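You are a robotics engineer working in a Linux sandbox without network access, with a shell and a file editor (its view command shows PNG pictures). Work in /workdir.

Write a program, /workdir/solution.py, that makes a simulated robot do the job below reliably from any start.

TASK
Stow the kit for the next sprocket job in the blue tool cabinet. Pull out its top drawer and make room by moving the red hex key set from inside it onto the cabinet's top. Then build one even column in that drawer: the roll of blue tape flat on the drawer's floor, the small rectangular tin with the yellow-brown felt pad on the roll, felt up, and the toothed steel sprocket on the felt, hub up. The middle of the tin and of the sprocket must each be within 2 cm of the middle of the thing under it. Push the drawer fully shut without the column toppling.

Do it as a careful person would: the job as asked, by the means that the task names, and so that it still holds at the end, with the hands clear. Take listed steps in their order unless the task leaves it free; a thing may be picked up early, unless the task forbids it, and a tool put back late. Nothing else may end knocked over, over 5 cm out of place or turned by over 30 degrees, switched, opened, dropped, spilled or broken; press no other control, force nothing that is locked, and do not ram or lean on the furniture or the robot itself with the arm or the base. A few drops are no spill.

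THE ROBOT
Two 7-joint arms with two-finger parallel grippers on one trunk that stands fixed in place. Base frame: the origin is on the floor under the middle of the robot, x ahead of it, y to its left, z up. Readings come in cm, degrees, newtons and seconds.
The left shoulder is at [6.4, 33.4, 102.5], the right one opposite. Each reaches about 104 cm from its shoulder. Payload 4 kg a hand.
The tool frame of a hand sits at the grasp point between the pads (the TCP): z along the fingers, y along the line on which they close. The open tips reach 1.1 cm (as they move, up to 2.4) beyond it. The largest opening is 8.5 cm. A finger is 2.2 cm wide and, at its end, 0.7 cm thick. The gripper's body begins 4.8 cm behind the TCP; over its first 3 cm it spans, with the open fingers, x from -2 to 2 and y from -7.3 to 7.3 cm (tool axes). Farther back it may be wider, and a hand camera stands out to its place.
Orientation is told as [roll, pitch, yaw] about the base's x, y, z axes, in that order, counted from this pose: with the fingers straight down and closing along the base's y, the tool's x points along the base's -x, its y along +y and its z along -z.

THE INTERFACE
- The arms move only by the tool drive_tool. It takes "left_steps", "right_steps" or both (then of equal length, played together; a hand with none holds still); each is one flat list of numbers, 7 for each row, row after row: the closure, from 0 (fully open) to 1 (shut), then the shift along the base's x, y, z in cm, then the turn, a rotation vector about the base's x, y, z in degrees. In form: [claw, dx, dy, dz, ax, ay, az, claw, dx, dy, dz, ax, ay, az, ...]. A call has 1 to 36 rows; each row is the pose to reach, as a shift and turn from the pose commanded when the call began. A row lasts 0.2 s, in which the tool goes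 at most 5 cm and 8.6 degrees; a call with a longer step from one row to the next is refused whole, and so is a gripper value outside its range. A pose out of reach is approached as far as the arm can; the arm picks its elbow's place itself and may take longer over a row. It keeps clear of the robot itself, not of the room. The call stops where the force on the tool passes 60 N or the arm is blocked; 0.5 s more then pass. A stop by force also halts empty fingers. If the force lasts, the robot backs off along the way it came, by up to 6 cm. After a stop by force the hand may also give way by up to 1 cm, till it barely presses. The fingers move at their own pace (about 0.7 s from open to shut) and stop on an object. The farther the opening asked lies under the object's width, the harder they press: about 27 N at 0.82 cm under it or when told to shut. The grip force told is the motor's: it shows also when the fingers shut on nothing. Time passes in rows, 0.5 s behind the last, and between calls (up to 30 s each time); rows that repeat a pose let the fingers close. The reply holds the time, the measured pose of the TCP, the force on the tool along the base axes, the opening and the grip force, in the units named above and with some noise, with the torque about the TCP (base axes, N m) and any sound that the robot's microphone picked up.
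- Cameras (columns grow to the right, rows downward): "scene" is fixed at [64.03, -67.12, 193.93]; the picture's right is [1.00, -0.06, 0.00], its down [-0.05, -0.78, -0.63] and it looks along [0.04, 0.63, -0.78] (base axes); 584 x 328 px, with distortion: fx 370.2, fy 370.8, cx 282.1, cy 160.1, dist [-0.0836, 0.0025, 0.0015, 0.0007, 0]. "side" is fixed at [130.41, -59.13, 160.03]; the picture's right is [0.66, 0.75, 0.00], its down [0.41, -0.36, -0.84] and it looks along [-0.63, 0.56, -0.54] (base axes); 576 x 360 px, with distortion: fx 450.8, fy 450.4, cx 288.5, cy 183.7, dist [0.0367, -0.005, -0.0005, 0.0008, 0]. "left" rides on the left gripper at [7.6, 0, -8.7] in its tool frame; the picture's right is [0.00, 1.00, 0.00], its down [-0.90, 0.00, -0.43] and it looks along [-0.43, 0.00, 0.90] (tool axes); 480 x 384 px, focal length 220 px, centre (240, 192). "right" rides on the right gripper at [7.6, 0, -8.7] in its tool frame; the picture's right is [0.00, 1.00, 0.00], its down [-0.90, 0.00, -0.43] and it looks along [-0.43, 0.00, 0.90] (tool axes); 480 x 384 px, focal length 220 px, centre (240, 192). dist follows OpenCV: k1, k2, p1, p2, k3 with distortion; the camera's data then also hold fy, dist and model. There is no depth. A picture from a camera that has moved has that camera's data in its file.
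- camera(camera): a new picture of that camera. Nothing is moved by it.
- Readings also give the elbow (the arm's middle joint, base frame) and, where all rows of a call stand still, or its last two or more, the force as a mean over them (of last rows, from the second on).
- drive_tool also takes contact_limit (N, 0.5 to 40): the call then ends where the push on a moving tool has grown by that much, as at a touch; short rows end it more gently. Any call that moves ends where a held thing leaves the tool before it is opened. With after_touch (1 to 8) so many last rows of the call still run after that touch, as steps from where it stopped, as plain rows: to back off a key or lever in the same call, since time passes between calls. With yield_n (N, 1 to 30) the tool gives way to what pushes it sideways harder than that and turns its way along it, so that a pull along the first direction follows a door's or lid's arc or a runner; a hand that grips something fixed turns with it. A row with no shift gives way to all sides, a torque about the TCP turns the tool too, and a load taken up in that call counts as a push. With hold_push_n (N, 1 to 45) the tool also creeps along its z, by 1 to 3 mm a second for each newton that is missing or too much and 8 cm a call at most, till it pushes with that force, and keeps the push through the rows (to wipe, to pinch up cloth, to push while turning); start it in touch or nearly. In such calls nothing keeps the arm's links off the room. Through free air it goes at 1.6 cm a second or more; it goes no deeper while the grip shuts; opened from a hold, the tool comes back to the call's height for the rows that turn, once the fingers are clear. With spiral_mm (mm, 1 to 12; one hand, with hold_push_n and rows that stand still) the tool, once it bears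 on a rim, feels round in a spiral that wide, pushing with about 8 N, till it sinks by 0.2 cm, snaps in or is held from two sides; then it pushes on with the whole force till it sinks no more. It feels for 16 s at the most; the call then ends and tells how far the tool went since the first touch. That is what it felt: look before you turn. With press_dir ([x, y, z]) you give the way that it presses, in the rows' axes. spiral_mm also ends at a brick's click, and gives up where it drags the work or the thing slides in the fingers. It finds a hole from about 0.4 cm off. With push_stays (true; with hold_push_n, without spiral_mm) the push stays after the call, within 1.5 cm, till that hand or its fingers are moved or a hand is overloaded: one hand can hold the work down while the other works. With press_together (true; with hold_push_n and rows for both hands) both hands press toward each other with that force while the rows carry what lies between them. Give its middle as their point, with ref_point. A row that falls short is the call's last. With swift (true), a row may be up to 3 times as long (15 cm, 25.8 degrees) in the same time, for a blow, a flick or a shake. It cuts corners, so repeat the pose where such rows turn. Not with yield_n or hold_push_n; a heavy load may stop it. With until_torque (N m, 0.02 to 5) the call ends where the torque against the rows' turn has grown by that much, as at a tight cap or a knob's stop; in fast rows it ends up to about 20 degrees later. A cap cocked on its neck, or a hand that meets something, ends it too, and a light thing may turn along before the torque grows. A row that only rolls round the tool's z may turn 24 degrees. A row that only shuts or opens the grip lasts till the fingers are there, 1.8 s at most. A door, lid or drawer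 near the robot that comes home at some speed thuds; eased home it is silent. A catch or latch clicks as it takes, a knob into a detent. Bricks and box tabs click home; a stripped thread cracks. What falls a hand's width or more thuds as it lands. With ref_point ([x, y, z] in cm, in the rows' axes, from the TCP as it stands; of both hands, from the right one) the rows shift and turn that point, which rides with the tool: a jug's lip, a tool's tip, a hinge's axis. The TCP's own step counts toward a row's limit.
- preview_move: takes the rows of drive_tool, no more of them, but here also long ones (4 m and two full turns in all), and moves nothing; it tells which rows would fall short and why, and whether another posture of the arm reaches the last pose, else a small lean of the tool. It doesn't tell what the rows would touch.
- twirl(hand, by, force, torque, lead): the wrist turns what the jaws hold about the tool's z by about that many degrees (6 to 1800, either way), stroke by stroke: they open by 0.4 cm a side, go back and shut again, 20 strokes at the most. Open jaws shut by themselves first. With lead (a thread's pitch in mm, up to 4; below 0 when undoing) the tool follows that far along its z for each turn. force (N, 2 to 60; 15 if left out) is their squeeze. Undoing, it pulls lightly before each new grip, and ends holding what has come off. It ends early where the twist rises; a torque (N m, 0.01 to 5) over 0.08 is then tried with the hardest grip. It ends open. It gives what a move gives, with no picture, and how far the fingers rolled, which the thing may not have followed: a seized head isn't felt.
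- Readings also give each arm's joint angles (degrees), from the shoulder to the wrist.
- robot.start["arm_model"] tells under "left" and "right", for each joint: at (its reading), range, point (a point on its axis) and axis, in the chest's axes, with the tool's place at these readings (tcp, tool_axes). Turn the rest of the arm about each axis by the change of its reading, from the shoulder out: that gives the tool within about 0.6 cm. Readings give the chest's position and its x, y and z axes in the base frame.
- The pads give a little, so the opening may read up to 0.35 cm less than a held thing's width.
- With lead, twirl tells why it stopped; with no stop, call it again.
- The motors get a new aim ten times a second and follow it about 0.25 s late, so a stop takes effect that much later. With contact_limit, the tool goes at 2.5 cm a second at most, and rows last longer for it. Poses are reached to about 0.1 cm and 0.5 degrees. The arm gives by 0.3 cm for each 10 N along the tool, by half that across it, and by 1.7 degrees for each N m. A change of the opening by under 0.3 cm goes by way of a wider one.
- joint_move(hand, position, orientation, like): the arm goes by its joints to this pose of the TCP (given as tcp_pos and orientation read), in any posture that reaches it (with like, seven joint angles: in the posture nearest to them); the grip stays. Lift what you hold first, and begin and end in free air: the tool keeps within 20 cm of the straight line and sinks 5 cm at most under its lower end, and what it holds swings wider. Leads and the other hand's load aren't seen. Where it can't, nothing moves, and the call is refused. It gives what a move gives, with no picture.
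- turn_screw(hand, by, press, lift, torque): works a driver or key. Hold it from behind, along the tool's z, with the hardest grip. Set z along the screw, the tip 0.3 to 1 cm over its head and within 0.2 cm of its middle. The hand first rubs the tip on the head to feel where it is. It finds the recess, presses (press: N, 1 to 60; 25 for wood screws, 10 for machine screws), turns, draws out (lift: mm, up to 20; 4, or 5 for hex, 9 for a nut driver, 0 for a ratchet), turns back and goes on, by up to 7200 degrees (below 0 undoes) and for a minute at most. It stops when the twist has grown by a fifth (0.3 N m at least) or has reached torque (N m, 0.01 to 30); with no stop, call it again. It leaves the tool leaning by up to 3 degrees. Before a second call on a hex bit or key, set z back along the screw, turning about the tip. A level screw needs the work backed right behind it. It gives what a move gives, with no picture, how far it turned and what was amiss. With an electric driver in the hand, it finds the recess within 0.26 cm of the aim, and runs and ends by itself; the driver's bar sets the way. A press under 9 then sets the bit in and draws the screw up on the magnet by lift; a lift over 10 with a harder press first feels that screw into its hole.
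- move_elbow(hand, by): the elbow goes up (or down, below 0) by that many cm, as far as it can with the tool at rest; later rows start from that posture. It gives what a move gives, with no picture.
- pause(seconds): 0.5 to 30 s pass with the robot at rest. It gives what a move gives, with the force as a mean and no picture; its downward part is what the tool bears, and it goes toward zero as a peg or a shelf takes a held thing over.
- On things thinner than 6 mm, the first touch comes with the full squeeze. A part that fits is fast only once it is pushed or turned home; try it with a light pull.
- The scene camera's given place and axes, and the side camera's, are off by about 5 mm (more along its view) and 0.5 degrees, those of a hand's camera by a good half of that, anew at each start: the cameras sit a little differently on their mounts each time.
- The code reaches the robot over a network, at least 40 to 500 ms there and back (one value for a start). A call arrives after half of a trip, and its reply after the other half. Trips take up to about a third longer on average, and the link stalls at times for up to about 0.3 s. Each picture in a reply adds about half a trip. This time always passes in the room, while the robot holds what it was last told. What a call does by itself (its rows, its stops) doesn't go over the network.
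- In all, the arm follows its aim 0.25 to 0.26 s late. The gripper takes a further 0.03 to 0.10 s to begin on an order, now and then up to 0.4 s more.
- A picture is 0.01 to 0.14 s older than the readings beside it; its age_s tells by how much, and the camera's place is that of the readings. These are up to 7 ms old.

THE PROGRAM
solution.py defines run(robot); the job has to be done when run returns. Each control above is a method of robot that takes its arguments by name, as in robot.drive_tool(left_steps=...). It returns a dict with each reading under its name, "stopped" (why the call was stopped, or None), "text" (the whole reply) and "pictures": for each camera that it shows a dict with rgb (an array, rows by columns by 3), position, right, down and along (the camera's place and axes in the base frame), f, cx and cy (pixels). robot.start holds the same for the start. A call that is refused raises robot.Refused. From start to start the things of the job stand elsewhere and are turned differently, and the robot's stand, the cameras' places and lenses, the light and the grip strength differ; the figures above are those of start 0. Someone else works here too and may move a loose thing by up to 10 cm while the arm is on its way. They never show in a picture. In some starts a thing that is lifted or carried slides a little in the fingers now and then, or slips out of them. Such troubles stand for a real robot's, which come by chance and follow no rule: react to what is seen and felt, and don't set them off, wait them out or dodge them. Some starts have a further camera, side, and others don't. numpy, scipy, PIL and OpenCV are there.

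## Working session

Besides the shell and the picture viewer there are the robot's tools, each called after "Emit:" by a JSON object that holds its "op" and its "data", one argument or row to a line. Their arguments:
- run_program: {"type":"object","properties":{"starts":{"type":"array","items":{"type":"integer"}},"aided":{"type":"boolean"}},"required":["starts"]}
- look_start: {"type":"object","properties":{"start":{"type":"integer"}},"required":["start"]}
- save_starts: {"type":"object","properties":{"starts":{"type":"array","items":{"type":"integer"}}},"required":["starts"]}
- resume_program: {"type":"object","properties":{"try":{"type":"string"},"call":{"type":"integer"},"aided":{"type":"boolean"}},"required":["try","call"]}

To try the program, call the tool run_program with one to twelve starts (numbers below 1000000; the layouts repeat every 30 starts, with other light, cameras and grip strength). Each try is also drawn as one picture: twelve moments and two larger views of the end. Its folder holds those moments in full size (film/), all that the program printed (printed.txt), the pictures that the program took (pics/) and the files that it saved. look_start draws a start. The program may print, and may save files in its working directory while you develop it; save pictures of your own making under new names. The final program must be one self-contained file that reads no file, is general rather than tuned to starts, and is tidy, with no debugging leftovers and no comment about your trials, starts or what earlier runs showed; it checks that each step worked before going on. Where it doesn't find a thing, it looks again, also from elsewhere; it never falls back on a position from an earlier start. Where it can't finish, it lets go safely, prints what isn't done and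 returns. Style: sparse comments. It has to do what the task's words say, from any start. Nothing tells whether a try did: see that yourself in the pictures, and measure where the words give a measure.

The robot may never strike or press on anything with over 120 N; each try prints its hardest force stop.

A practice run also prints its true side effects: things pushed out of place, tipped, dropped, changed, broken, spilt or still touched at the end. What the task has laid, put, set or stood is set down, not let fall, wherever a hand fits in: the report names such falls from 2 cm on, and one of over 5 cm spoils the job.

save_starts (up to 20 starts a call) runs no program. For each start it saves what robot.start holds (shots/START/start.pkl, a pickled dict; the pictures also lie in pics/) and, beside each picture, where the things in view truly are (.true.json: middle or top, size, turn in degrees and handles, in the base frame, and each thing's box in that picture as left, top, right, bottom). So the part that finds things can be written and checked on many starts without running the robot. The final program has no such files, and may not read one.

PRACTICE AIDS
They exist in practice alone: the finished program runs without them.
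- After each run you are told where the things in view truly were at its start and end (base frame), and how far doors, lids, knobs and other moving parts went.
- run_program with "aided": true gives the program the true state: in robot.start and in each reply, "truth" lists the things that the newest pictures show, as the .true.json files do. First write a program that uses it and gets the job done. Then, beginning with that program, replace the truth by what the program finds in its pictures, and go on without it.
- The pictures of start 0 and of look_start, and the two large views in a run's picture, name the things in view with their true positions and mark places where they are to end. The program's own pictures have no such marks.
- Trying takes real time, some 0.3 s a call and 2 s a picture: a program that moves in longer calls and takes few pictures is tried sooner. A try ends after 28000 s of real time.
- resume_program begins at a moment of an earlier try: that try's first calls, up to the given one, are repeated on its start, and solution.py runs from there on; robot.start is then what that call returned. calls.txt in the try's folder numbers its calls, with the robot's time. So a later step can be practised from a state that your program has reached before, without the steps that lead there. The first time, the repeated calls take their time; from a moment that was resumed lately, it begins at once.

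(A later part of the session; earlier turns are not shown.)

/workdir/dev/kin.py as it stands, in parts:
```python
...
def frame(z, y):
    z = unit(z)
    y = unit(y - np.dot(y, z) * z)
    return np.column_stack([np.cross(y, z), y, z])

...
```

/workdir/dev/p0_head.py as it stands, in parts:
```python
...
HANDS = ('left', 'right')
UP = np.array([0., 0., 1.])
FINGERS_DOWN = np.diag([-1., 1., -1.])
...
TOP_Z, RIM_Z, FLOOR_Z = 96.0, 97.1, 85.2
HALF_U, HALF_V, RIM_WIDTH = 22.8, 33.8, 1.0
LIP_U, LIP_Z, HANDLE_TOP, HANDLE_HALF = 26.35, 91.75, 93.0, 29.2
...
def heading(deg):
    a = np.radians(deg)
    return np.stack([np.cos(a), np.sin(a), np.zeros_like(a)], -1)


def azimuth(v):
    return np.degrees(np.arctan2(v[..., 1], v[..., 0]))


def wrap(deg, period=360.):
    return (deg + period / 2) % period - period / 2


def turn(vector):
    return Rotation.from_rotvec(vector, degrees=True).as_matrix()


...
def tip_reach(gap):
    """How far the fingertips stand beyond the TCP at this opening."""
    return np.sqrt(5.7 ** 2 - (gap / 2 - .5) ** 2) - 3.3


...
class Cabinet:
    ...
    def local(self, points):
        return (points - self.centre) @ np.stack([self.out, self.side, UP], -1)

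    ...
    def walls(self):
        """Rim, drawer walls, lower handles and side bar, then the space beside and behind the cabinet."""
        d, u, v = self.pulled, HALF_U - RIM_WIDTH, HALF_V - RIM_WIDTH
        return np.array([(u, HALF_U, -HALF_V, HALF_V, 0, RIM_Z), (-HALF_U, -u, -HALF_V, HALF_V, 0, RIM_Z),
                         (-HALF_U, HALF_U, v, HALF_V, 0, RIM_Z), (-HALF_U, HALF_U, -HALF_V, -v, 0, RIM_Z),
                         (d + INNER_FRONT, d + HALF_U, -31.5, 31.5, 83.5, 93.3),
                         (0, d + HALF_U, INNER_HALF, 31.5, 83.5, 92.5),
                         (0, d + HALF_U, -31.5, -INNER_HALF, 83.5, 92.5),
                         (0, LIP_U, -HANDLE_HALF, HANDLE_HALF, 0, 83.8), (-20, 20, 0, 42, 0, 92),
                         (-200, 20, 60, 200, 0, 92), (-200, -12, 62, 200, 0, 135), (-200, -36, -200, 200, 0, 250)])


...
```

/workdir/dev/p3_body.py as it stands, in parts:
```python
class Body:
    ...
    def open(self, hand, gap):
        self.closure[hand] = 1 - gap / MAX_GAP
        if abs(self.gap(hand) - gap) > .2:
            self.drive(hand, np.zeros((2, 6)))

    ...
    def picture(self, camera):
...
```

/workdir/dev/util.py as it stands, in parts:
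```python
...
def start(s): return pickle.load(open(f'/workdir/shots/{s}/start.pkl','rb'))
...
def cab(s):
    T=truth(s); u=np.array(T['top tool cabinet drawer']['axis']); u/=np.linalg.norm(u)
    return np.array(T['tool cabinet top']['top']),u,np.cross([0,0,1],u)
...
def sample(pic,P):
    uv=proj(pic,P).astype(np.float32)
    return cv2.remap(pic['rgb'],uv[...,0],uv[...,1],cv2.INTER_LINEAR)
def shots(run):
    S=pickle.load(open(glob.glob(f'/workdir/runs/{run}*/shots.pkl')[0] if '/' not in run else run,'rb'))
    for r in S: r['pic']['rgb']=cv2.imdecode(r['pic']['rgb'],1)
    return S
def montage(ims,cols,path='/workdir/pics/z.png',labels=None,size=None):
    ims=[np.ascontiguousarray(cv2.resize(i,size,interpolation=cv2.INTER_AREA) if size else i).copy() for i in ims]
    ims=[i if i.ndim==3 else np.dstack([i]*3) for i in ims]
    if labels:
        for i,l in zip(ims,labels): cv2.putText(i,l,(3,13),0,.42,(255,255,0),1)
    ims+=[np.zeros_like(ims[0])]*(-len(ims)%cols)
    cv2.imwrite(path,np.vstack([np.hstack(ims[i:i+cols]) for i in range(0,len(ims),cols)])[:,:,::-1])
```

View /workdir/pics/z.png

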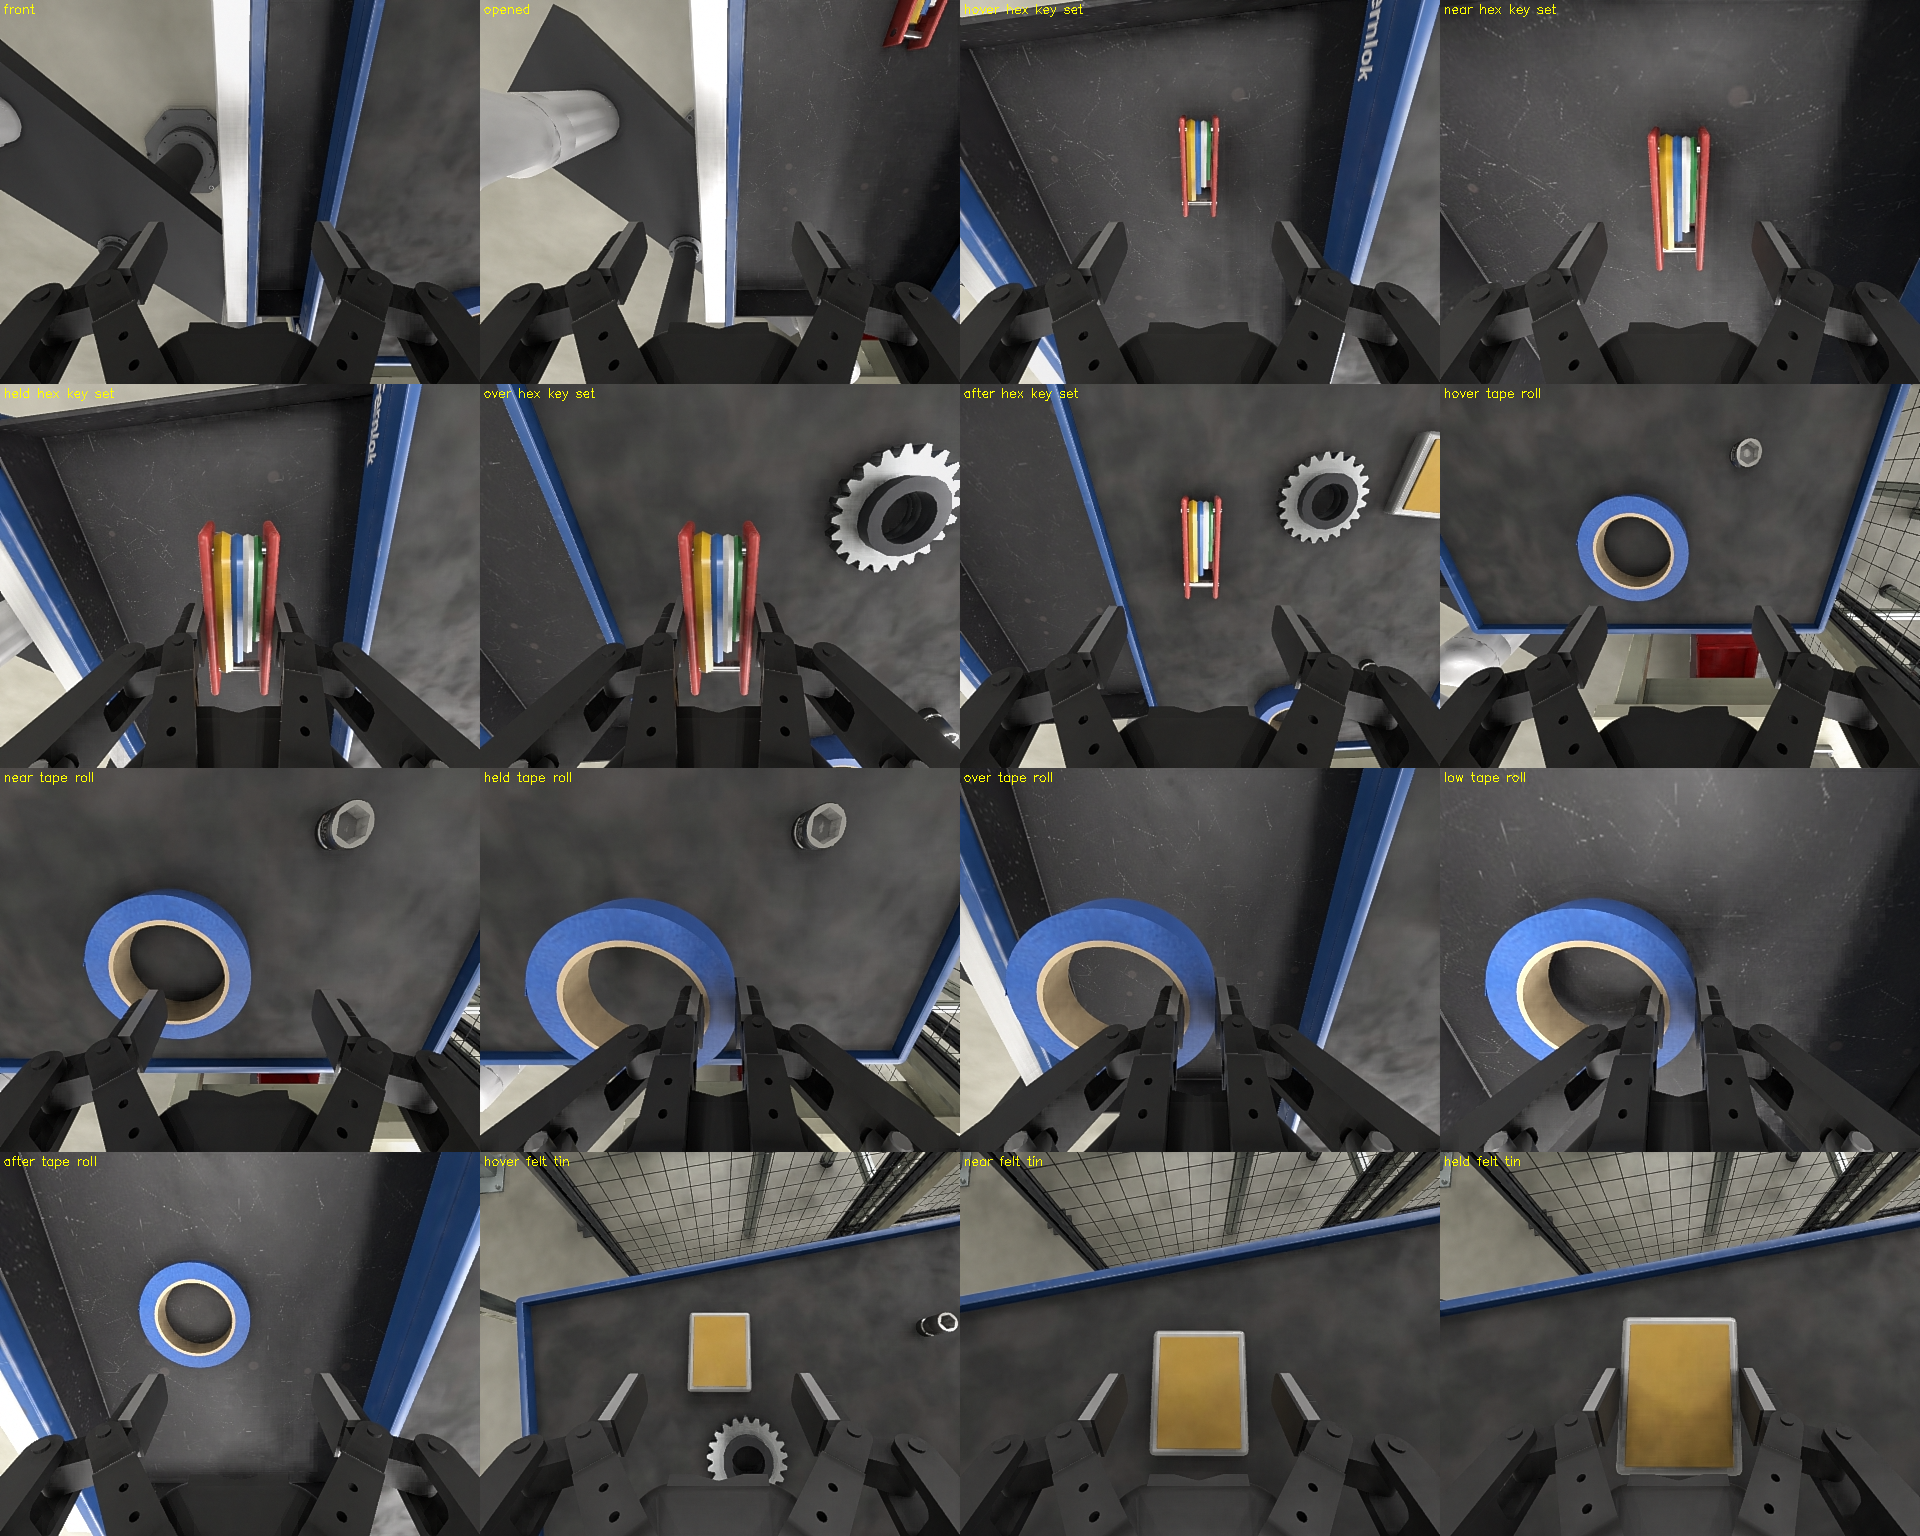

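```bash
cd /workdir/dev && cat > m3.py <<'E'
from util import *
ims=[];lab=[]
for s in (0,3,9,17,22):
    d=start(s)
    for c in ('scene','side','left','right'):
        ims.append(d['pictures'][c]['rgb']); lab.append(f'{s} {c}')
montage(ims,4,labels=lab,size=(440,300))
E
python3 m3.py
```

```text
(no output)
```

View /workdir/pics/z.png

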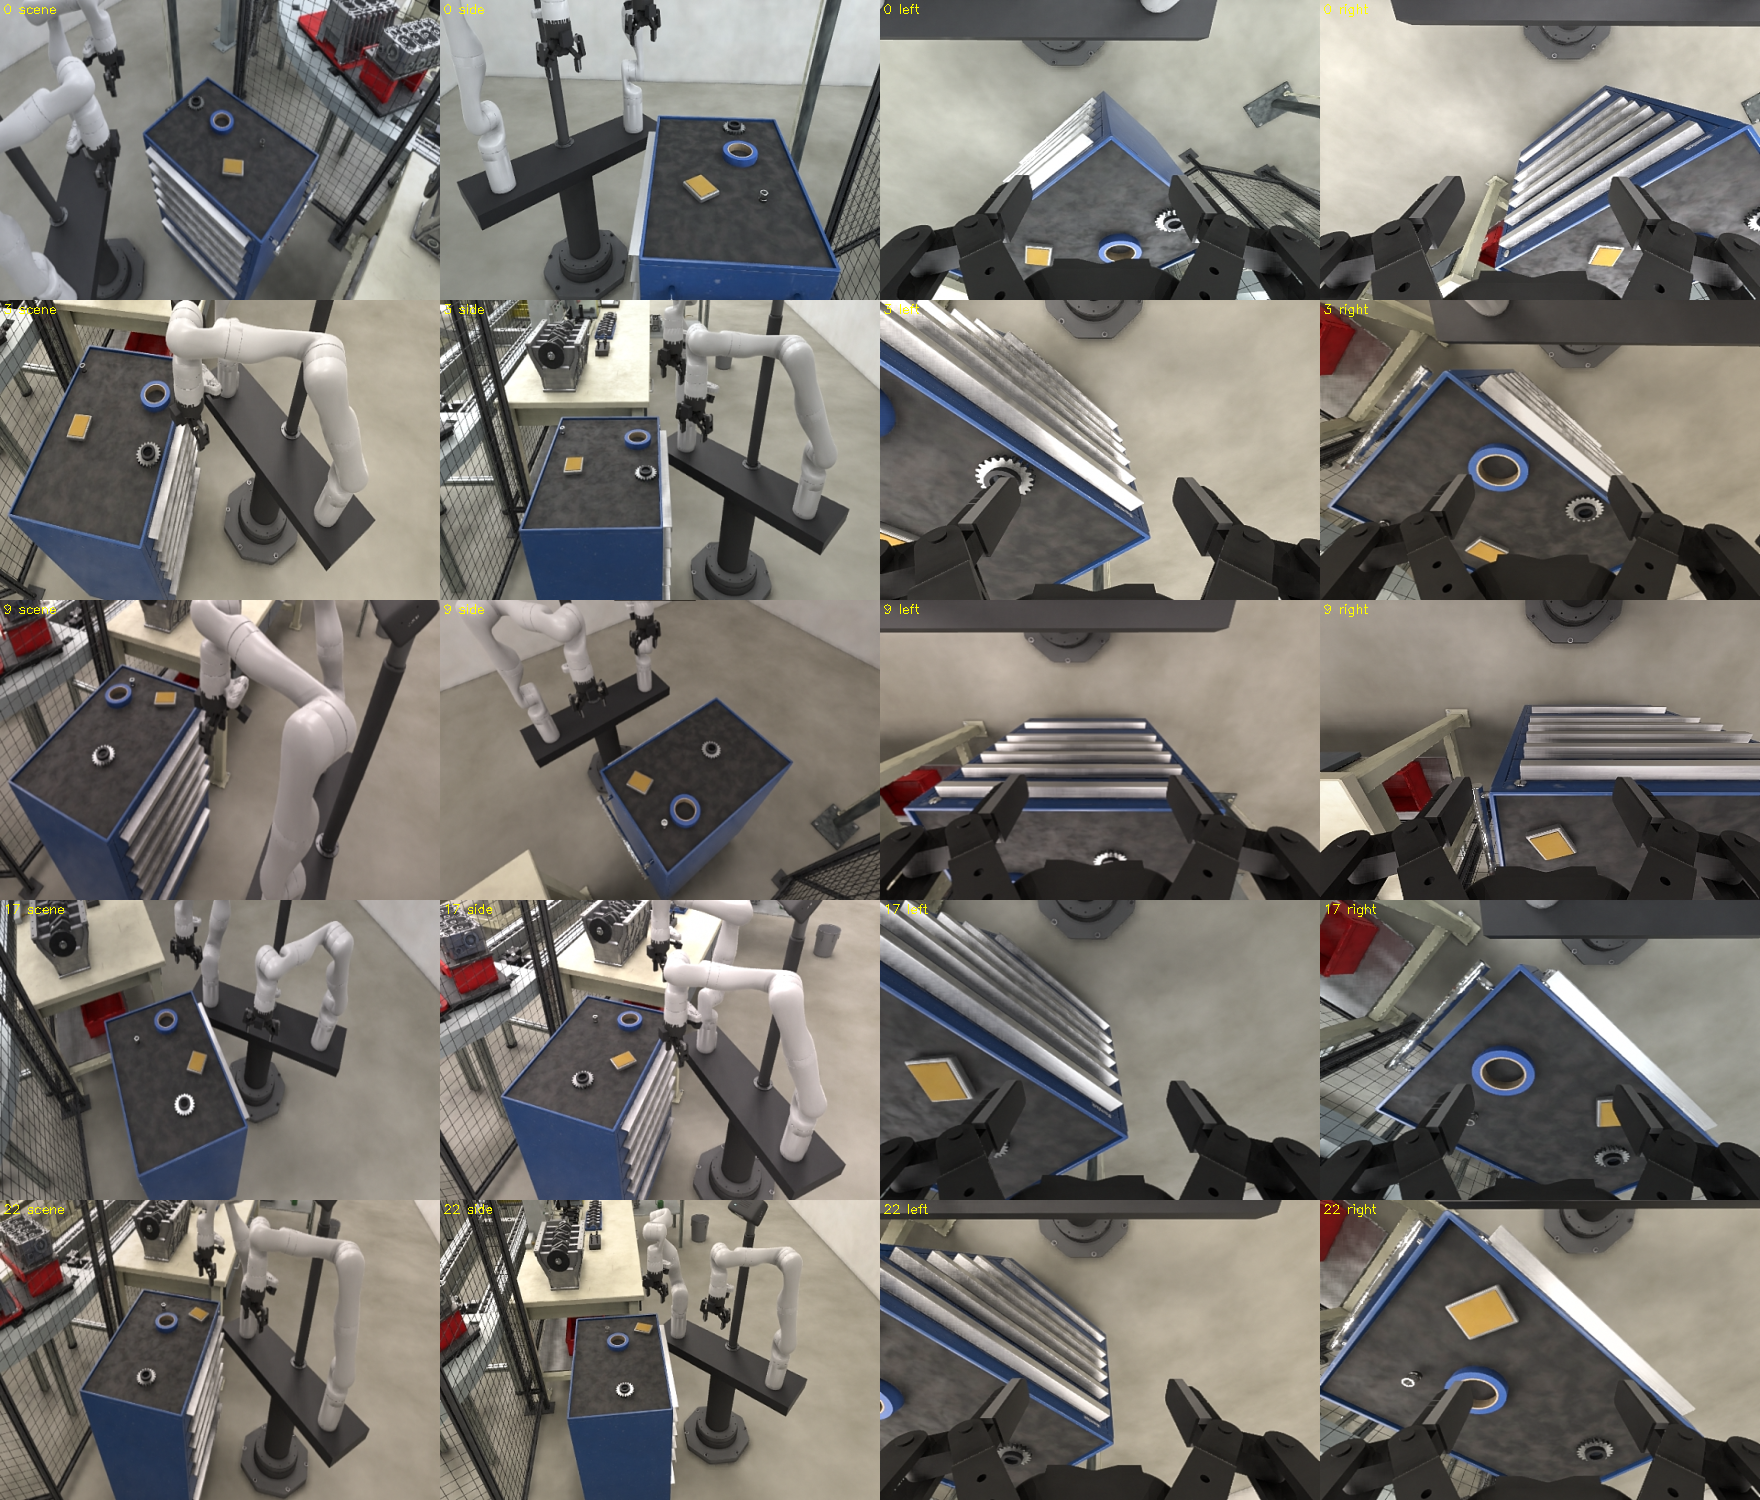

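```bash
cd /workdir/dev && cat > m3.py <<'E'
from util import *
exec(open('p0_head.py').read())
for s in range(30):
    d=start(s); o=f'{s:2d} '
    for h in ('left','right'):
        R=Rotation.from_euler('xyz',d[h+'_orientation'],degrees=True).as_matrix()@FINGERS_DOWN; p=d['pictures'][h]
        o+=f"{(p['position']-d[h+'_tcp_pos'])@R} {p['along']@R} f{p['f']} {p['rgb'].shape[:2]} {'dist' in p} | "
    p=d['pictures']['scene']; print(o,p['rgb'].shape[:2],p['f'])
E
python3 m3.py
```

```text
 0 [ 7.64  0.18 -8.62] [-0.43 -0.    0.9 ] f219.9 (384, 480) False | [ 7.67  0.01 -8.62] [-0.43 -0.    0.9 ] f219.9 (384, 480) False |  (328, 584) 370.2
 1 [ 7.51 -0.11 -8.63] [-0.43 -0.    0.9 ] f219.9 (384, 480) False | [ 7.58  0.01 -8.61] [-0.43  0.    0.9 ] f219.9 (384, 480) False |  (328, 584) 425.1
 2 [ 7.47  0.02 -8.63] [-0.43  0.    0.9 ] f219.9 (384, 480) False | [ 7.64  0.05 -8.61] [-0.43  0.    0.9 ] f219.9 (384, 480) False |  (328, 584) 425.1
 3 [ 7.8  -0.02 -8.66] [-0.43  0.    0.9 ] f219.9 (384, 480) False | [ 7.64 -0.03 -8.61] [-0.43  0.    0.9 ] f219.9 (384, 480) False |  (328, 584) 425.1
 4 [ 7.64  0.17 -8.64] [-0.43 -0.    0.9 ] f219.9 (384, 480) False | [ 7.67  0.03 -8.62] [-0.43 -0.    0.9 ] f219.9 (384, 480) False |  (328, 584) 425.1
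 5 [ 7.47 -0.02 -8.64] [-0.43 -0.    0.9 ] f219.9 (384, 480) False | [ 7.61  0.03 -8.62] [-0.43  0.    0.9 ] f219.9 (384, 480) False |  (328, 584) 425.1
 6 [ 7.76 -0.01 -8.61] [-0.43  0.    0.9 ] f219.9 (384, 480) False | [ 7.64 -0.03 -8.63] [-0.43 -0.    0.9 ] f219.9 (384, 480) False |  (328, 584) 395.5
 7 [ 7.48  0.06 -8.63] [-0.43 -0.    0.9 ] f219.9 (384, 480) False | [ 7.6   0.04 -8.61] [-0.43  0.    0.9 ] f219.9 (384, 480) False |  (328, 584) 425.1
 8 [ 7.74 -0.16 -8.61] [-0.43  0.    0.9 ] f219.9 (384, 480) False | [ 7.62 -0.06 -8.59] [-0.43  0.    0.9 ] f219.9 (384, 480) False |  (328, 584) 425.1
 9 [ 7.78  0.01 -8.61] [-0.43  0.    0.9 ] f219.9 (384, 480) False | [ 7.65  0.   -8.62] [-0.43  0.    0.9 ] f219.9 (384, 480) False |  (328, 584) 425.1
10 [ 7.77  0.12 -8.61] [-0.43  0.    0.9 ] f219.9 (384, 480) False | [ 7.69 -0.03 -8.61] [-0.43  0.    0.9 ] f219.9 (384, 480) False |  (328, 584) 425.1
11 [ 7.6  -0.17 -8.63] [-0.43  0.    0.9 ] f219.9 (384, 480) False | [ 7.59 -0.02 -8.63] [-0.43  0.    0.9 ] f219.9 (384, 480) False |  (328, 584) 425.1
12 [ 7.78  0.08 -8.63] [-0.43  0.    0.9 ] f219.9 (384, 480) False | [ 7.67 -0.02 -8.6 ] [-0.43  0.    0.9 ] f219.9 (384, 480) False |  (328, 584) 425.1
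13 [ 7.5   0.04 -8.63] [-0.43 -0.    0.9 ] f219.9 (384, 480) False | [ 7.63  0.04 -8.62] [-0.43 -0.    0.9 ] f219.9 (384, 480) False |  (328, 584) 425.1
14 [ 7.78 -0.16 -8.63] [-0.43  0.    0.9 ] f219.9 (384, 480) False | [ 7.62 -0.05 -8.61] [-0.43  0.    0.9 ] f219.9 (384, 480) False |  (328, 584) 425.1
15 [ 7.7   0.05 -8.65] [-0.43 -0.    0.9 ] f219.9 (384, 480) False | [ 7.65  0.02 -8.62] [-0.43 -0.    0.9 ] f219.9 (384, 480) False |  (328, 584) 425.1
16 [ 7.52 -0.05 -8.67] [-0.43 -0.    0.9 ] f219.9 (384, 480) False | [ 7.59  0.   -8.62] [-0.43  0.    0.9 ] f219.9 (384, 480) False |  (328, 584) 420.0
17 [ 7.47 -0.12 -8.61] [-0.43 -0.    0.9 ] f219.9 (384, 480) False | [ 7.6   0.02 -8.63] [-0.43 -0.    0.9 ] f219.9 (384, 480) False |  (328, 584) 425.1
18 [ 7.69 -0.2  -8.64] [-0.43  0.    0.9 ] f219.9 (384, 480) False | [ 7.59 -0.03 -8.56] [-0.43  0.    0.9 ] f219.9 (384, 480) False |  (328, 584) 425.1
19 [ 7.52  0.08 -8.62] [-0.43 -0.    0.9 ] f219.9 (384, 480) False | [ 7.62  0.03 -8.61] [-0.43 -0.    0.9 ] f219.9 (384, 480) False |  (328, 584) 425.1
20 [ 7.54  0.1  -8.65] [-0.43 -0.    0.9 ] f219.9 (384, 480) False | [ 7.65  0.05 -8.61] [-0.43 -0.    0.9 ] f219.9 (384, 480) False |  (328, 584) 425.1
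21 [ 7.48  0.08 -8.64] [-0.43  0.    0.9 ] f219.9 (384, 480) False | [ 7.64  0.05 -8.65] [-0.43  0.    0.9 ] f219.9 (384, 480) False |  (328, 584) 325.7
22 [ 7.5  -0.11 -8.66] [-0.43  0.    0.9 ] f219.9 (384, 480) False | [ 7.6  -0.02 -8.62] [-0.43  0.    0.9 ] f219.9 (384, 480) False |  (328, 584) 425.1
23 [ 7.71  0.11 -8.63] [-0.43  0.    0.9 ] f219.9 (384, 480) False | [ 7.68 -0.03 -8.6 ] [-0.43  0.    0.9 ] f219.9 (384, 480) False |  (328, 584) 425.1
24 [ 7.63 -0.13 -8.62] [-0.43 -0.    0.9 ] f219.9 (384, 480) False | [ 7.59 -0.04 -8.61] [-0.43 -0.    0.9 ] f219.9 (384, 480) False |  (328, 584) 425.1
25 [ 7.79  0.01 -8.63] [-0.43 -0.    0.9 ] f219.9 (384, 480) False | [ 7.67 -0.07 -8.6 ] [-0.43  0.    0.9 ] f219.9 (384, 480) False |  (328, 584) 425.1
26 [ 7.77  0.03 -8.63] [-0.43 -0.    0.9 ] f219.9 (384, 480) False | [ 7.64 -0.03 -8.64] [-0.43 -0.    0.9 ] f219.9 (384, 480) False |  (328, 584) 425.1
27 [ 7.4   0.01 -8.63] [-0.43  0.    0.9 ] f219.9 (384, 480) False | [ 7.63  0.03 -8.59] [-0.43  0.    0.9 ] f219.9 (384, 480) False |  (328, 584) 425.1
28 [ 7.72  0.08 -8.62] [-0.43  0.    0.9 ] f219.9 (384, 480) False | [ 7.69 -0.01 -8.59] [-0.43  0.    0.9 ] f219.9 (384, 480) False |  (328, 584) 334.4
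29 [ 7.73 -0.12 -8.62] [-0.43  0.    0.9 ] f219.9 (384, 480) False | [ 7.66 -0.02 -8.63] [-0.43  0.    0.9 ] f219.9 (384, 480) False |  (328, 584) 425.1
```

```bash
cd /workdir/dev && cat > m3.py <<'E'
from util import *
exec(open('p0_head.py').read())
ims=[];lab=[]
for run in ('004_start1','005_start0','005_start6','005_start13','005_start14','005_start20'):
    S=shots(run)
    for tag,name,h in (('near tape roll','masking tape',2.5),('near felt tin','oiled felt pad',1.9),('near sprocket','timing sprocket',1.2),('near hex key set','hex key set',2.8),('after felt tin','oiled felt pad',1.9),('after sprocket','timing sprocket',1.2)):
        r=[r for r in S if r['tag']==tag][0]
        t=[t for t in r['truth'] if t['name']==name][0]
        g=np.arange(-7,7,.05); x,y=np.meshgrid(g,-g)
        P=np.r_[t['centre'][:2],t['foot_top_z'][0]+h]+x[...,None]*heading(t['yaw'])+y[...,None]*heading(t['yaw']+90)
        im=sample(r['pic'],P).copy(); im[140,::4]=(0,255,0); im[::4,140]=(0,255,0)
        ims.append(im); lab.append(run[4:]+' '+r['cam'][0])
montage(ims,6,labels=lab)
E
python3 m3.py
```

```text
(no output)
```

View /workdir/pics/z.png

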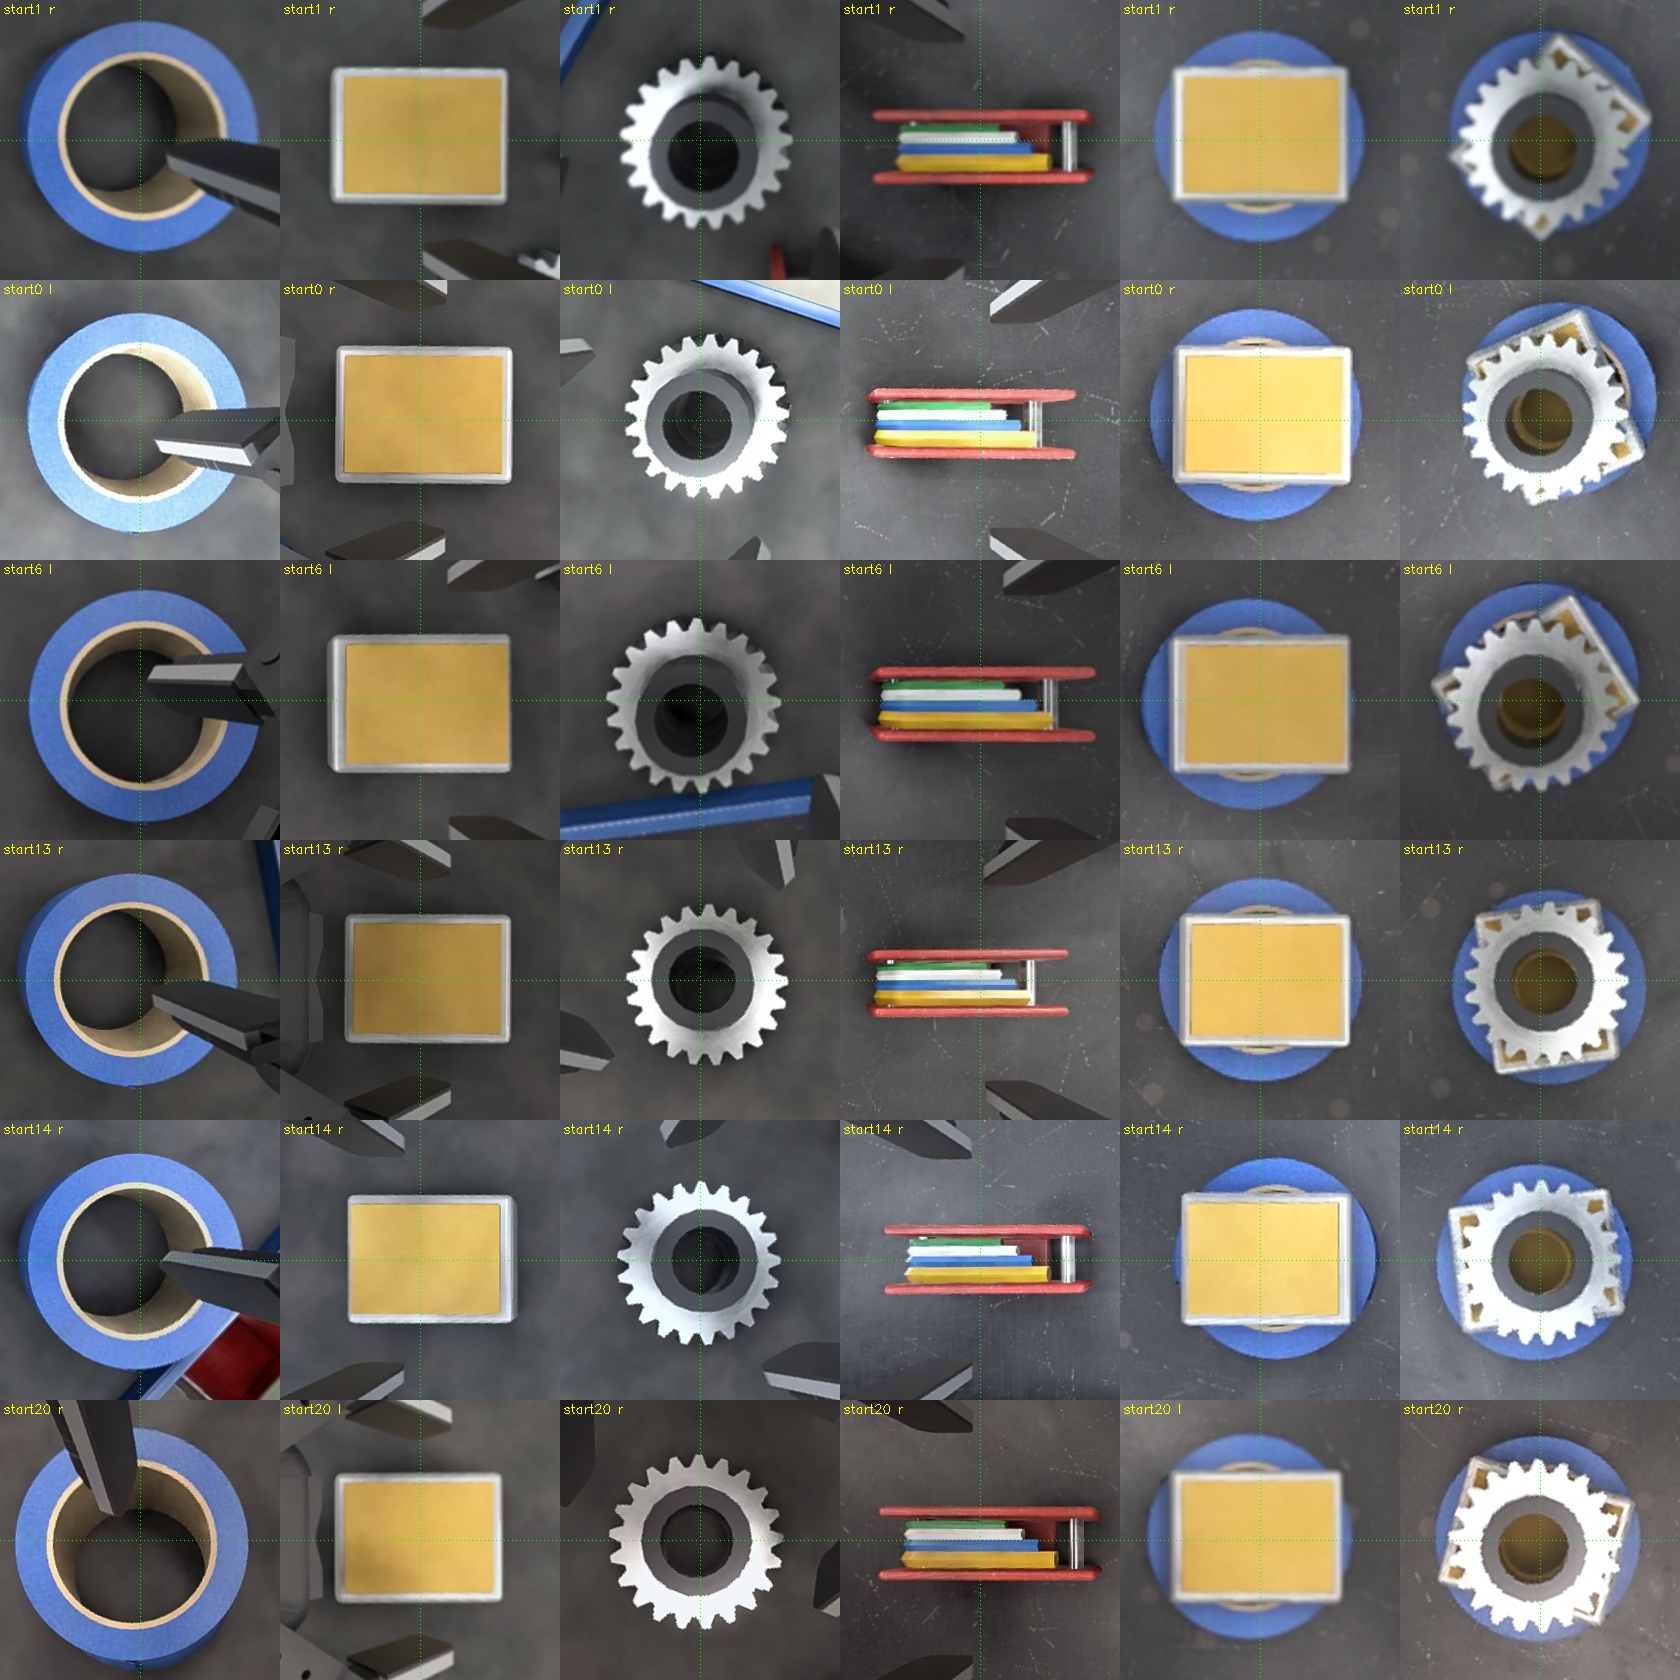

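```bash
cd /workdir/dev && cat > p2_see.py <<'E'


@dataclass
class Camera:
    position: np.ndarray
    axes: np.ndarray   # columns: right, down, along
    focal: np.ndarray
    centre: np.ndarray
    dist: np.ndarray
    shape: tuple

    @classmethod
    def of(cls, picture):
        return cls(np.array(picture['position']), np.stack([picture[k] for k in ('right', 'down', 'along')], -1),
                   np.array([picture['f'], picture.get('fy', picture['f'])]), np.array([picture['cx'], picture['cy']]),
                   np.array(picture.get('dist', np.zeros(5))), picture['rgb'].shape[:2])

    def shifted(self, mount):
        """The camera as it really sits: `mount` is a shift and a turn in its own axes."""
        return replace(self, position=self.position + self.axes @ mount[:3], axes=self.axes @ turn(mount[3:]))

    def seen_from(self, p, R):
        return replace(self, position=(self.position - p) @ R, axes=R.T @ self.axes)

    def pixels(self, points):
        ray = (points - self.position) @ self.axes
        x, y = np.moveaxis(np.clip(ray[..., :2] / np.maximum(ray[..., 2:], .1), -9, 9), -1, 0)
        k1, k2, p1, p2, k3 = self.dist
        r = np.minimum(x * x + y * y, 1.5)
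        radial = 1 + r * (k1 + r * (k2 + r * k3))
        bent = x * radial + 2 * p1 * x * y + p2 * (r + 2 * x * x), y * radial + p1 * (r + 2 * y * y) + 2 * p2 * x * y
        return np.stack(bent, -1) * self.focal + self.centre - .5

    def look_up(self, image, points):
        pixels = self.pixels(points).astype(np.float32)
        return cv2.remap(image, pixels[..., 0], pixels[..., 1], cv2.INTER_LINEAR)

    def unhidden(self, solids):
        """A picture that is 1 wherever none of these convex solids is in the way."""
        image = np.ones(self.shape, np.float32)
        for corners in solids:
            cv2.fillConvexPoly(image, cv2.convexHull(self.pixels(corners).round().astype(np.int32)), 0)
        return image


def hand_solids(gap):
    """Pads, links and palm of a gripper in its tool frame."""
    half, tip = gap / 2, tip_reach(gap)
    outlines = ((1.3, ((half - .3, tip + .3), (half + 1., tip + .3), (half + 1.6, tip - 4.), (half - .3, tip - 4.))),
                (2.2, ((half - .3, tip - 3.6), (half + 3.4, tip - 4.), (7.8, -8.), (7.8, -9.5), (.3, -9.5))),
                (3.4, ((0, -7.), (2.5, -7.), (3.5, -9.5), (0, -9.5))))
    return [np.array([(x, side * y, z) for x in (-depth, depth) for y, z in outline])
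            for depth, outline in outlines for side in (-1, 1)]


def ramp(x, low, high):
    return np.clip((x - low) / (high - low), 0, 1)


class View:
    """A picture, split into the colours that tell the things apart."""

    def __init__(self, name, picture, clear=None):
        self.name, self.given = name, Camera.of(picture)
        self.camera = self.given
        self.clear = np.ones(self.given.shape, np.float32) if clear is None else clear
        r, g, b = cv2.split(cv2.GaussianBlur(picture['rgb'].astype(np.float32), (0, 0), .6))
        self.blueness = (b - r) / (b + r + 20)
        self.blue = ramp(self.blueness, .09, .2)
        self.yellow = ramp((g - b) / (g + b + 20), .12, .22) * ramp((r - b) / (r + b + 20), .15, .25)
        self.red = ramp((r - g) / (r + g + 20), .15, .28) * ramp((g - b) / (g + b + 20), .25, .15)
        self.light = np.log((r + g + b) / 3 + 15)


def correlate(image, kernel):
    return cv2.filter2D(image, -1, kernel.astype(np.float32), borderType=cv2.BORDER_CONSTANT)


def plane_grid(half_a, half_b, cell):
    return np.meshgrid(*(cell * np.arange(-round(h / cell), round(h / cell) + 1) for h in (half_a, half_b)),
                       indexing='ij')


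def turned(a, b, deg):
    c, s = heading(deg)[:2]
    return c * a + s * b, c * b - s * a


def rough_cabinet(views):
    """The cabinet, from the blue rim round its grey top, and how plainly that shows."""
    x, y = plane_grid(90, 110, .5)
    points = np.stack([x + 50, y, np.full_like(x, RIM_Z - .3)], -1)
    maps = [[view.camera.look_up(image * view.clear, points) for image in (view.blue, 1)] for view in views]
    blue, clear = np.sum(maps, 0)
    blue = cv2.GaussianBlur(blue / np.maximum(clear, 1), (0, 0), 1.2)[::2, ::2]
    a, b = plane_grid(44, 44, 1.)
    best = -np.inf, None
    for facing in np.arange(0, 180, 2.):
        u, v = turned(a, b, facing)
        beyond = np.maximum(np.abs(u) - HALF_U, np.abs(v) - HALF_V)
        rim, band, mat = np.abs(beyond + .5) < 1, np.abs(beyond + 3) < 1, beyond < -4
        score = correlate(blue, rim / rim.sum() - band / band.sum() - mat / mat.sum())
        i = np.unravel_index(np.argmax(score), score.shape)
        if score[i] > best[0]:
            centre = points[::2, ::2][i] * [1, 1, 0]
            best = score[i], Cabinet(centre, facing + 180 * (heading(facing) @ centre > 0))
    return best


def rim_edges(view, cabinet, window):
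    """Where the mat meets the rim in this view: rays, the edge's height, and its side of the cabinet."""
    camera, found = view.camera, []
    eye = cabinet.local(camera.position)
    across = np.linspace(-window, window, 41)
    for side, (half, length) in enumerate(((MAT_U, MAT_V), (MAT_V, MAT_U)) * 2):
        z = TOP_Z if eye @ heading(90. * side) < half else RIM_Z
        normal, along = heading(cabinet.facing + 90. * side), heading(cabinet.facing + 90. * side + 90.)
        line = cabinet.centre + half * normal + z * UP + np.arange(2 - length, length - 2, 1.5)[:, None] * along
        points = line[:, None] + across[:, None] * normal
        blueness = ndimage.gaussian_filter1d(camera.look_up(view.blueness, points), 1.2)
        mat = np.median(blueness[:, :6], 1, keepdims=True)
        over = blueness - (mat + np.minimum(blueness.max(1, keepdims=True), mat + .4)) / 2
        rows, first = np.arange(len(line)), np.argmax(over > 0, 1)
        at = across[first] - (across[1] - across[0]) * over[rows, first] / np.maximum(
            over[rows, first] - over[rows, first - 1], 1e-3)
        good = (camera.look_up(view.clear, points).min(1) > .99) & (np.abs(mat[:, 0]) < .12) & (first > 3)
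        for i in np.flatnonzero(good & (blueness.max(1) - mat[:, 0] > .15)):
            found.append([*(line[i] + at[i] * normal - camera.position) @ camera.axes, z, side])
    return np.reshape(found, (-1, 5))


def fit_cabinet(views, cabinet):
    """Cabinet and camera mounts that fit the rim in all the views, and the share of its edge points that agree."""
    names = sorted({view.name for view in views})
    spread = np.array([np.array([.3, .3, .6, .3, .3, .3]) * (1 if name in HANDS else 2) for name in names])

    def unpack(x):
        return Cabinet(np.r_[x[:2], 0], x[2]), dict(zip(names, x[3:].reshape(-1, 6) * spread))

    def misses(x):
        cabinet, mounts = unpack(x)
        result = []
        for view, edge in zip(views, edges):
            camera = view.given.shifted(mounts[view.name])
            rays, side = edge[:, :3] @ camera.axes.T, edge[:, 4]
            points = camera.position + rays * ((edge[:, 3] - camera.position[2]) / rays[:, 2])[:, None]
            out = np.sum((points - cabinet.centre) * heading(cabinet.facing + 90 * side), 1)
            result.append((out - np.where(side % 2, MAT_V, MAT_U)) * camera.focal[0] / np.linalg.norm(rays, axis=1))
        return np.concatenate(result)

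    def cost(x):
        miss = misses(x)
        return np.r_[miss / np.sqrt(1 + np.abs(miss)) / 2, x[3:]]

    x = np.r_[cabinet.centre[:2], cabinet.facing, np.zeros(6 * len(names))]
    for window in (3.5, 2., 1.5):
        edges = [rim_edges(view, cabinet, window) for view in views]
        x = optimize.least_squares(cost, x, max_nfev=15).x
        cabinet, mounts = unpack(x)
        for view in views:
            view.camera = view.given.shifted(mounts[view.name])
    return cabinet, mounts, np.sum(np.abs(misses(x)) < 1.5), len(misses(x))
E
sed -i 's/^HALF_U, HALF_V, RIM_WIDTH = 22.8, 33.8, 1.0/HALF_U, HALF_V, MAT_U, MAT_V = 22.8, 33.8, 21.8, 32.8/; s/d, u, v = self.pulled, HALF_U - RIM_WIDTH, HALF_V - RIM_WIDTH/d, u, v = self.pulled, MAT_U, MAT_V/' p0_head.py
cat > lib.py <<'E'
from util import *
import time
DBG=[]
exec(''.join(open('/workdir/dev/'+f).read() for f in ('p0_head.py','p1_arm.py','p2_see.py')))
def pose_of(st,h): return np.array(st[h+'_tcp_pos']),Rotation.from_euler('xyz',st[h+'_orientation'],degrees=True).as_matrix()@FINGERS_DOWN
def mkview(name,pic,st,mount=np.zeros(6)):
    clear=None
    if name in HANDS:
        clear=Camera.of(pic).seen_from(*pose_of(st,name)).shifted(mount).unhidden(hand_solids(st[name+'_grip_width']))
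    v=View(name,pic,clear); v.camera=v.given.shifted(mount); v.rgb=pic['rgb']; return v
def truecab(s):
    C,u,v=cab(s%30); C[2]=0; return Cabinet(C,float(azimuth(u)))
E
cat > t4.py <<'E'
from lib import *
for s in range(30):
    d=start(s); T=truecab(s); o=f'{s:2d} '
    for cams in (('scene',),('scene','left','right')):
        t0=time.time()
        V=[mkview(c,d['pictures'][c],d) for c in cams]
        sc,c=rough_cabinet(V)
        o+=f'{sc:.2f} {T.local(c.centre)[:2]} {wrap(c.facing-T.facing):5.1f} | '
    c,m,n,N=fit_cabinet(V,c)
    print(o,T.local(c.centre)[:2],f'{wrap(c.facing-T.facing):5.2f}',n,N,m['left'][:3],m['right'][:3],round(time.time()-t0,1))
E
python3 t4.py
```

```text
 0 0.57 [3.54 0.99]   1.0 | 0.34 [3.54 0.99]   1.0 |  [ 0.77 -0.16] -0.50 199 201 [-0.12 -0.06  0.25] [0.13 0.09 0.04] 0.5
 1 0.55 [-0.78  0.21]   1.0 | 0.44 [-0.78  0.21]   1.0 |  [ 0.36 -0.39] -0.09 245 245 [-0.    0.02 -0.04] [ 0.1  -0.09  0.53] 0.5
 2 0.47 [ 0.   -0.42]   1.0 | 0.44 [ 0.   -0.42]   1.0 |  [ 0.2  -0.31]  0.14 217 221 [-0.17  0.01  0.04] [ 0.19 -0.03  0.11] 0.5
 3 0.40 [-0.07 -0.49]   1.0 | 0.37 [-0.07 -0.49]   1.0 |  [ 0.43 -0.19] -0.27 216 218 [ 0.   -0.1   0.21] [0.12 0.01 0.03] 0.4
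 4 0.47 [ 0.57 -0.42]   1.0 | 0.40 [ 0.57 -0.42]   1.0 |  [ 0.16 -0.21] -0.19 220 226 [-0.03  0.15 -0.32] [ 0.16 -0.05  0.14] 0.4
 5 0.39 [-0.07 -1.91]   1.0 | 0.34 [ 0.64 -1.2 ]   1.0 |  [ 0.49 -0.35] -0.07 181 183 [-0.16  0.04 -0.03] [ 0.23 -0.03  0.33] 0.4
 6 0.69 [0.   0.42]  -1.0 | 0.61 [0.   0.42]  -1.0 |  [ 0.61 -0.07] -0.03 192 197 [-0.08 -0.02  0.35] [ 0.08  0.05 -0.12] 0.6
 7 0.58 [-0.78 -1.77]   1.0 | 0.42 [-0.07 -1.06]   1.0 |  [0.24 0.06] -0.11 223 227 [-0.03  0.05 -0.11] [ 0.05 -0.05  0.19] 0.5
 8 0.36 [ 1.41 -1.13]  -1.0 | 0.34 [ 0.71 -0.42]   1.0 |  [ 0.23 -0.15] -0.14 227 230 [ 0.19  0.13 -0.27] [ 0.02 -0.06  0.02] 0.6
 9 0.54 [ 2. -1.]   0.0 | 0.56 [ 2. -1.]   0.0 |  [ 1.17 -0.  ] -0.21 180 183 [-0.    0.12 -0.16] [-0.03 -0.18  0.18] 0.5
10 0.63 [ 1.34 -1.06]  -1.0 | 0.51 [ 1.34 -1.06]  -1.0 |  [ 0.56 -0.45] -0.24 179 196 [-0.08  0.11 -0.24] [ 0.29 -0.18  0.03] 0.5
11 0.56 [-0.14 -1.13]  -1.0 | 0.43 [-0.14 -1.13]   1.0 |  [-0.1  -0.13] -0.12 239 239 [-0.    0.13 -0.29] [ 0.1  -0.05 -0.01] 0.4
12 0.50 [ 0.64 -2.62]  -1.0 | 0.35 [ 0.64 -2.62]  -1.0 |  [ 0.56 -0.19] -0.23 236 236 [-0.01  0.08 -0.15] [ 0.06 -0.07  0.66] 0.5
13 0.36 [-0.85  0.99]  -1.0 | 0.28 [-0.14  0.28]   1.0 |  [ 0.44 -0.04] -0.10 207 211 [-0.17  0.02  0.02] [ 0.17  0.05 -0.3 ] 0.4
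14 0.51 [ 0.64 -1.2 ]  -1.0 | 0.40 [ 0.64 -1.2 ]   1.0 |  [ 0.28 -0.17] -0.22 210 215 [-0.19  0.08 -0.05] [ 0.31 -0.02 -0.06] 0.4
15 0.40 [-0.78 -0.35]  -1.0 | 0.34 [-0.78 -0.35]   1.0 |  [ 0.43 -0.07] -0.11 191 205 [-0.13 -0.    0.07] [0.26 0.05 0.5 ] 0.6
16 0.46 [0.64 1.63]   1.0 | 0.40 [0.64 0.21]   1.0 |  [ 0.2  -0.02] -0.04 221 221 [-0.23  0.04  0.05] [ 0.18 -0.16 -0.01] 0.4
17 0.44 [0.64 0.21]  -1.0 | 0.41 [0.64 0.21]  -1.0 |  [ 0.02 -0.41] -0.25 233 236 [ 0.09  0.05 -0.12] [-0.01 -0.04  0.17] 0.6
18 0.50 [0.64 0.21]   1.0 | 0.42 [0.64 0.21]   1.0 |  [ 0.12 -0.37] -0.14 211 212 [-0.02  0.1  -0.26] [ 0.08  0.   -0.15] 0.4
19 0.53 [-0.85 -0.42]  -1.0 | 0.40 [-0.14  0.28]   1.0 |  [ 0.27 -0.23] -0.51 228 229 [-0.09  0.2  -0.38] [ 0.09 -0.15  0.05] 0.4
20 0.38 [-0.07 -1.06]  -1.0 | 0.35 [ 0.64 -0.35]  -1.0 |  [0.61 0.18] -0.20 215 215 [-0.02  0.03 -0.07] [0.04 0.02 0.67] 0.4
21 0.49 [0.64 0.21]   1.0 | 0.47 [0.64 0.21]   1.0 |  [0.54 0.03] -0.33 220 220 [-0.11  0.01  0.  ] [ 0.08 -0.02 -0.09] 0.4
22 0.35 [ 0.64 -1.2 ]   1.0 | 0.30 [ 0.64 -1.2 ]   1.0 |  [ 0.22 -0.32] -0.22 235 236 [-0.02  0.09 -0.18] [ 0.07 -0.09  0.58] 0.6
23 0.33 [-0.14 -2.55]  -1.0 | 0.28 [-0.14 -1.13]  -1.0 |  [ 0.19 -0.13] -0.22 229 230 [-0.21  0.1  -0.09] [ 0.21 -0.08  0.24] 0.5
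24 0.40 [-0.78 -1.2 ]   1.0 | 0.39 [-0.07 -0.49]  -1.0 |  [ 0.44 -0.12]  0.01 260 260 [ 0.01 -0.25  0.44] [ 0.16 -0.02  0.37] 0.5
25 0.49 [ 0.64 -1.2 ]  -1.0 | 0.44 [ 0.64 -1.2 ]  -1.0 |  [ 0.31 -0.03] -0.44 192 196 [-0.06  0.01  0.02] [ 0.14 -0.05  0.5 ] 0.5
26 0.36 [-0.14 -1.13]   1.0 | 0.29 [-0.14 -1.13]   1.0 |  [ 0.15 -0.06] -0.12 211 211 [-0.18  0.15 -0.22] [ 0.21 -0.15  0.56] 0.6
27 0.51 [-0.07 -0.49]   1.0 | 0.47 [-0.07 -0.49]   1.0 |  [ 0.15 -0.32] -0.22 187 198 [-0.19  0.09 -0.14] [ 0.21 -0.11  0.54] 0.6
28 0.46 [ 0.71 -1.13]   1.0 | 0.38 [ 1.41 -0.42]  -1.0 |  [0.76 0.49]  0.10 201 201 [-0.02 -0.01  0.04] [ 0.1   0.02 -0.06] 0.6
29 0.38 [ 2. -2.]   0.0 | 0.28 [ 1. -2.]   0.0 |  [0.51 0.03]  0.05 221 223 [-0.09  0.07  0.12] [ 0.23 -0.23  0.77] 0.6
```

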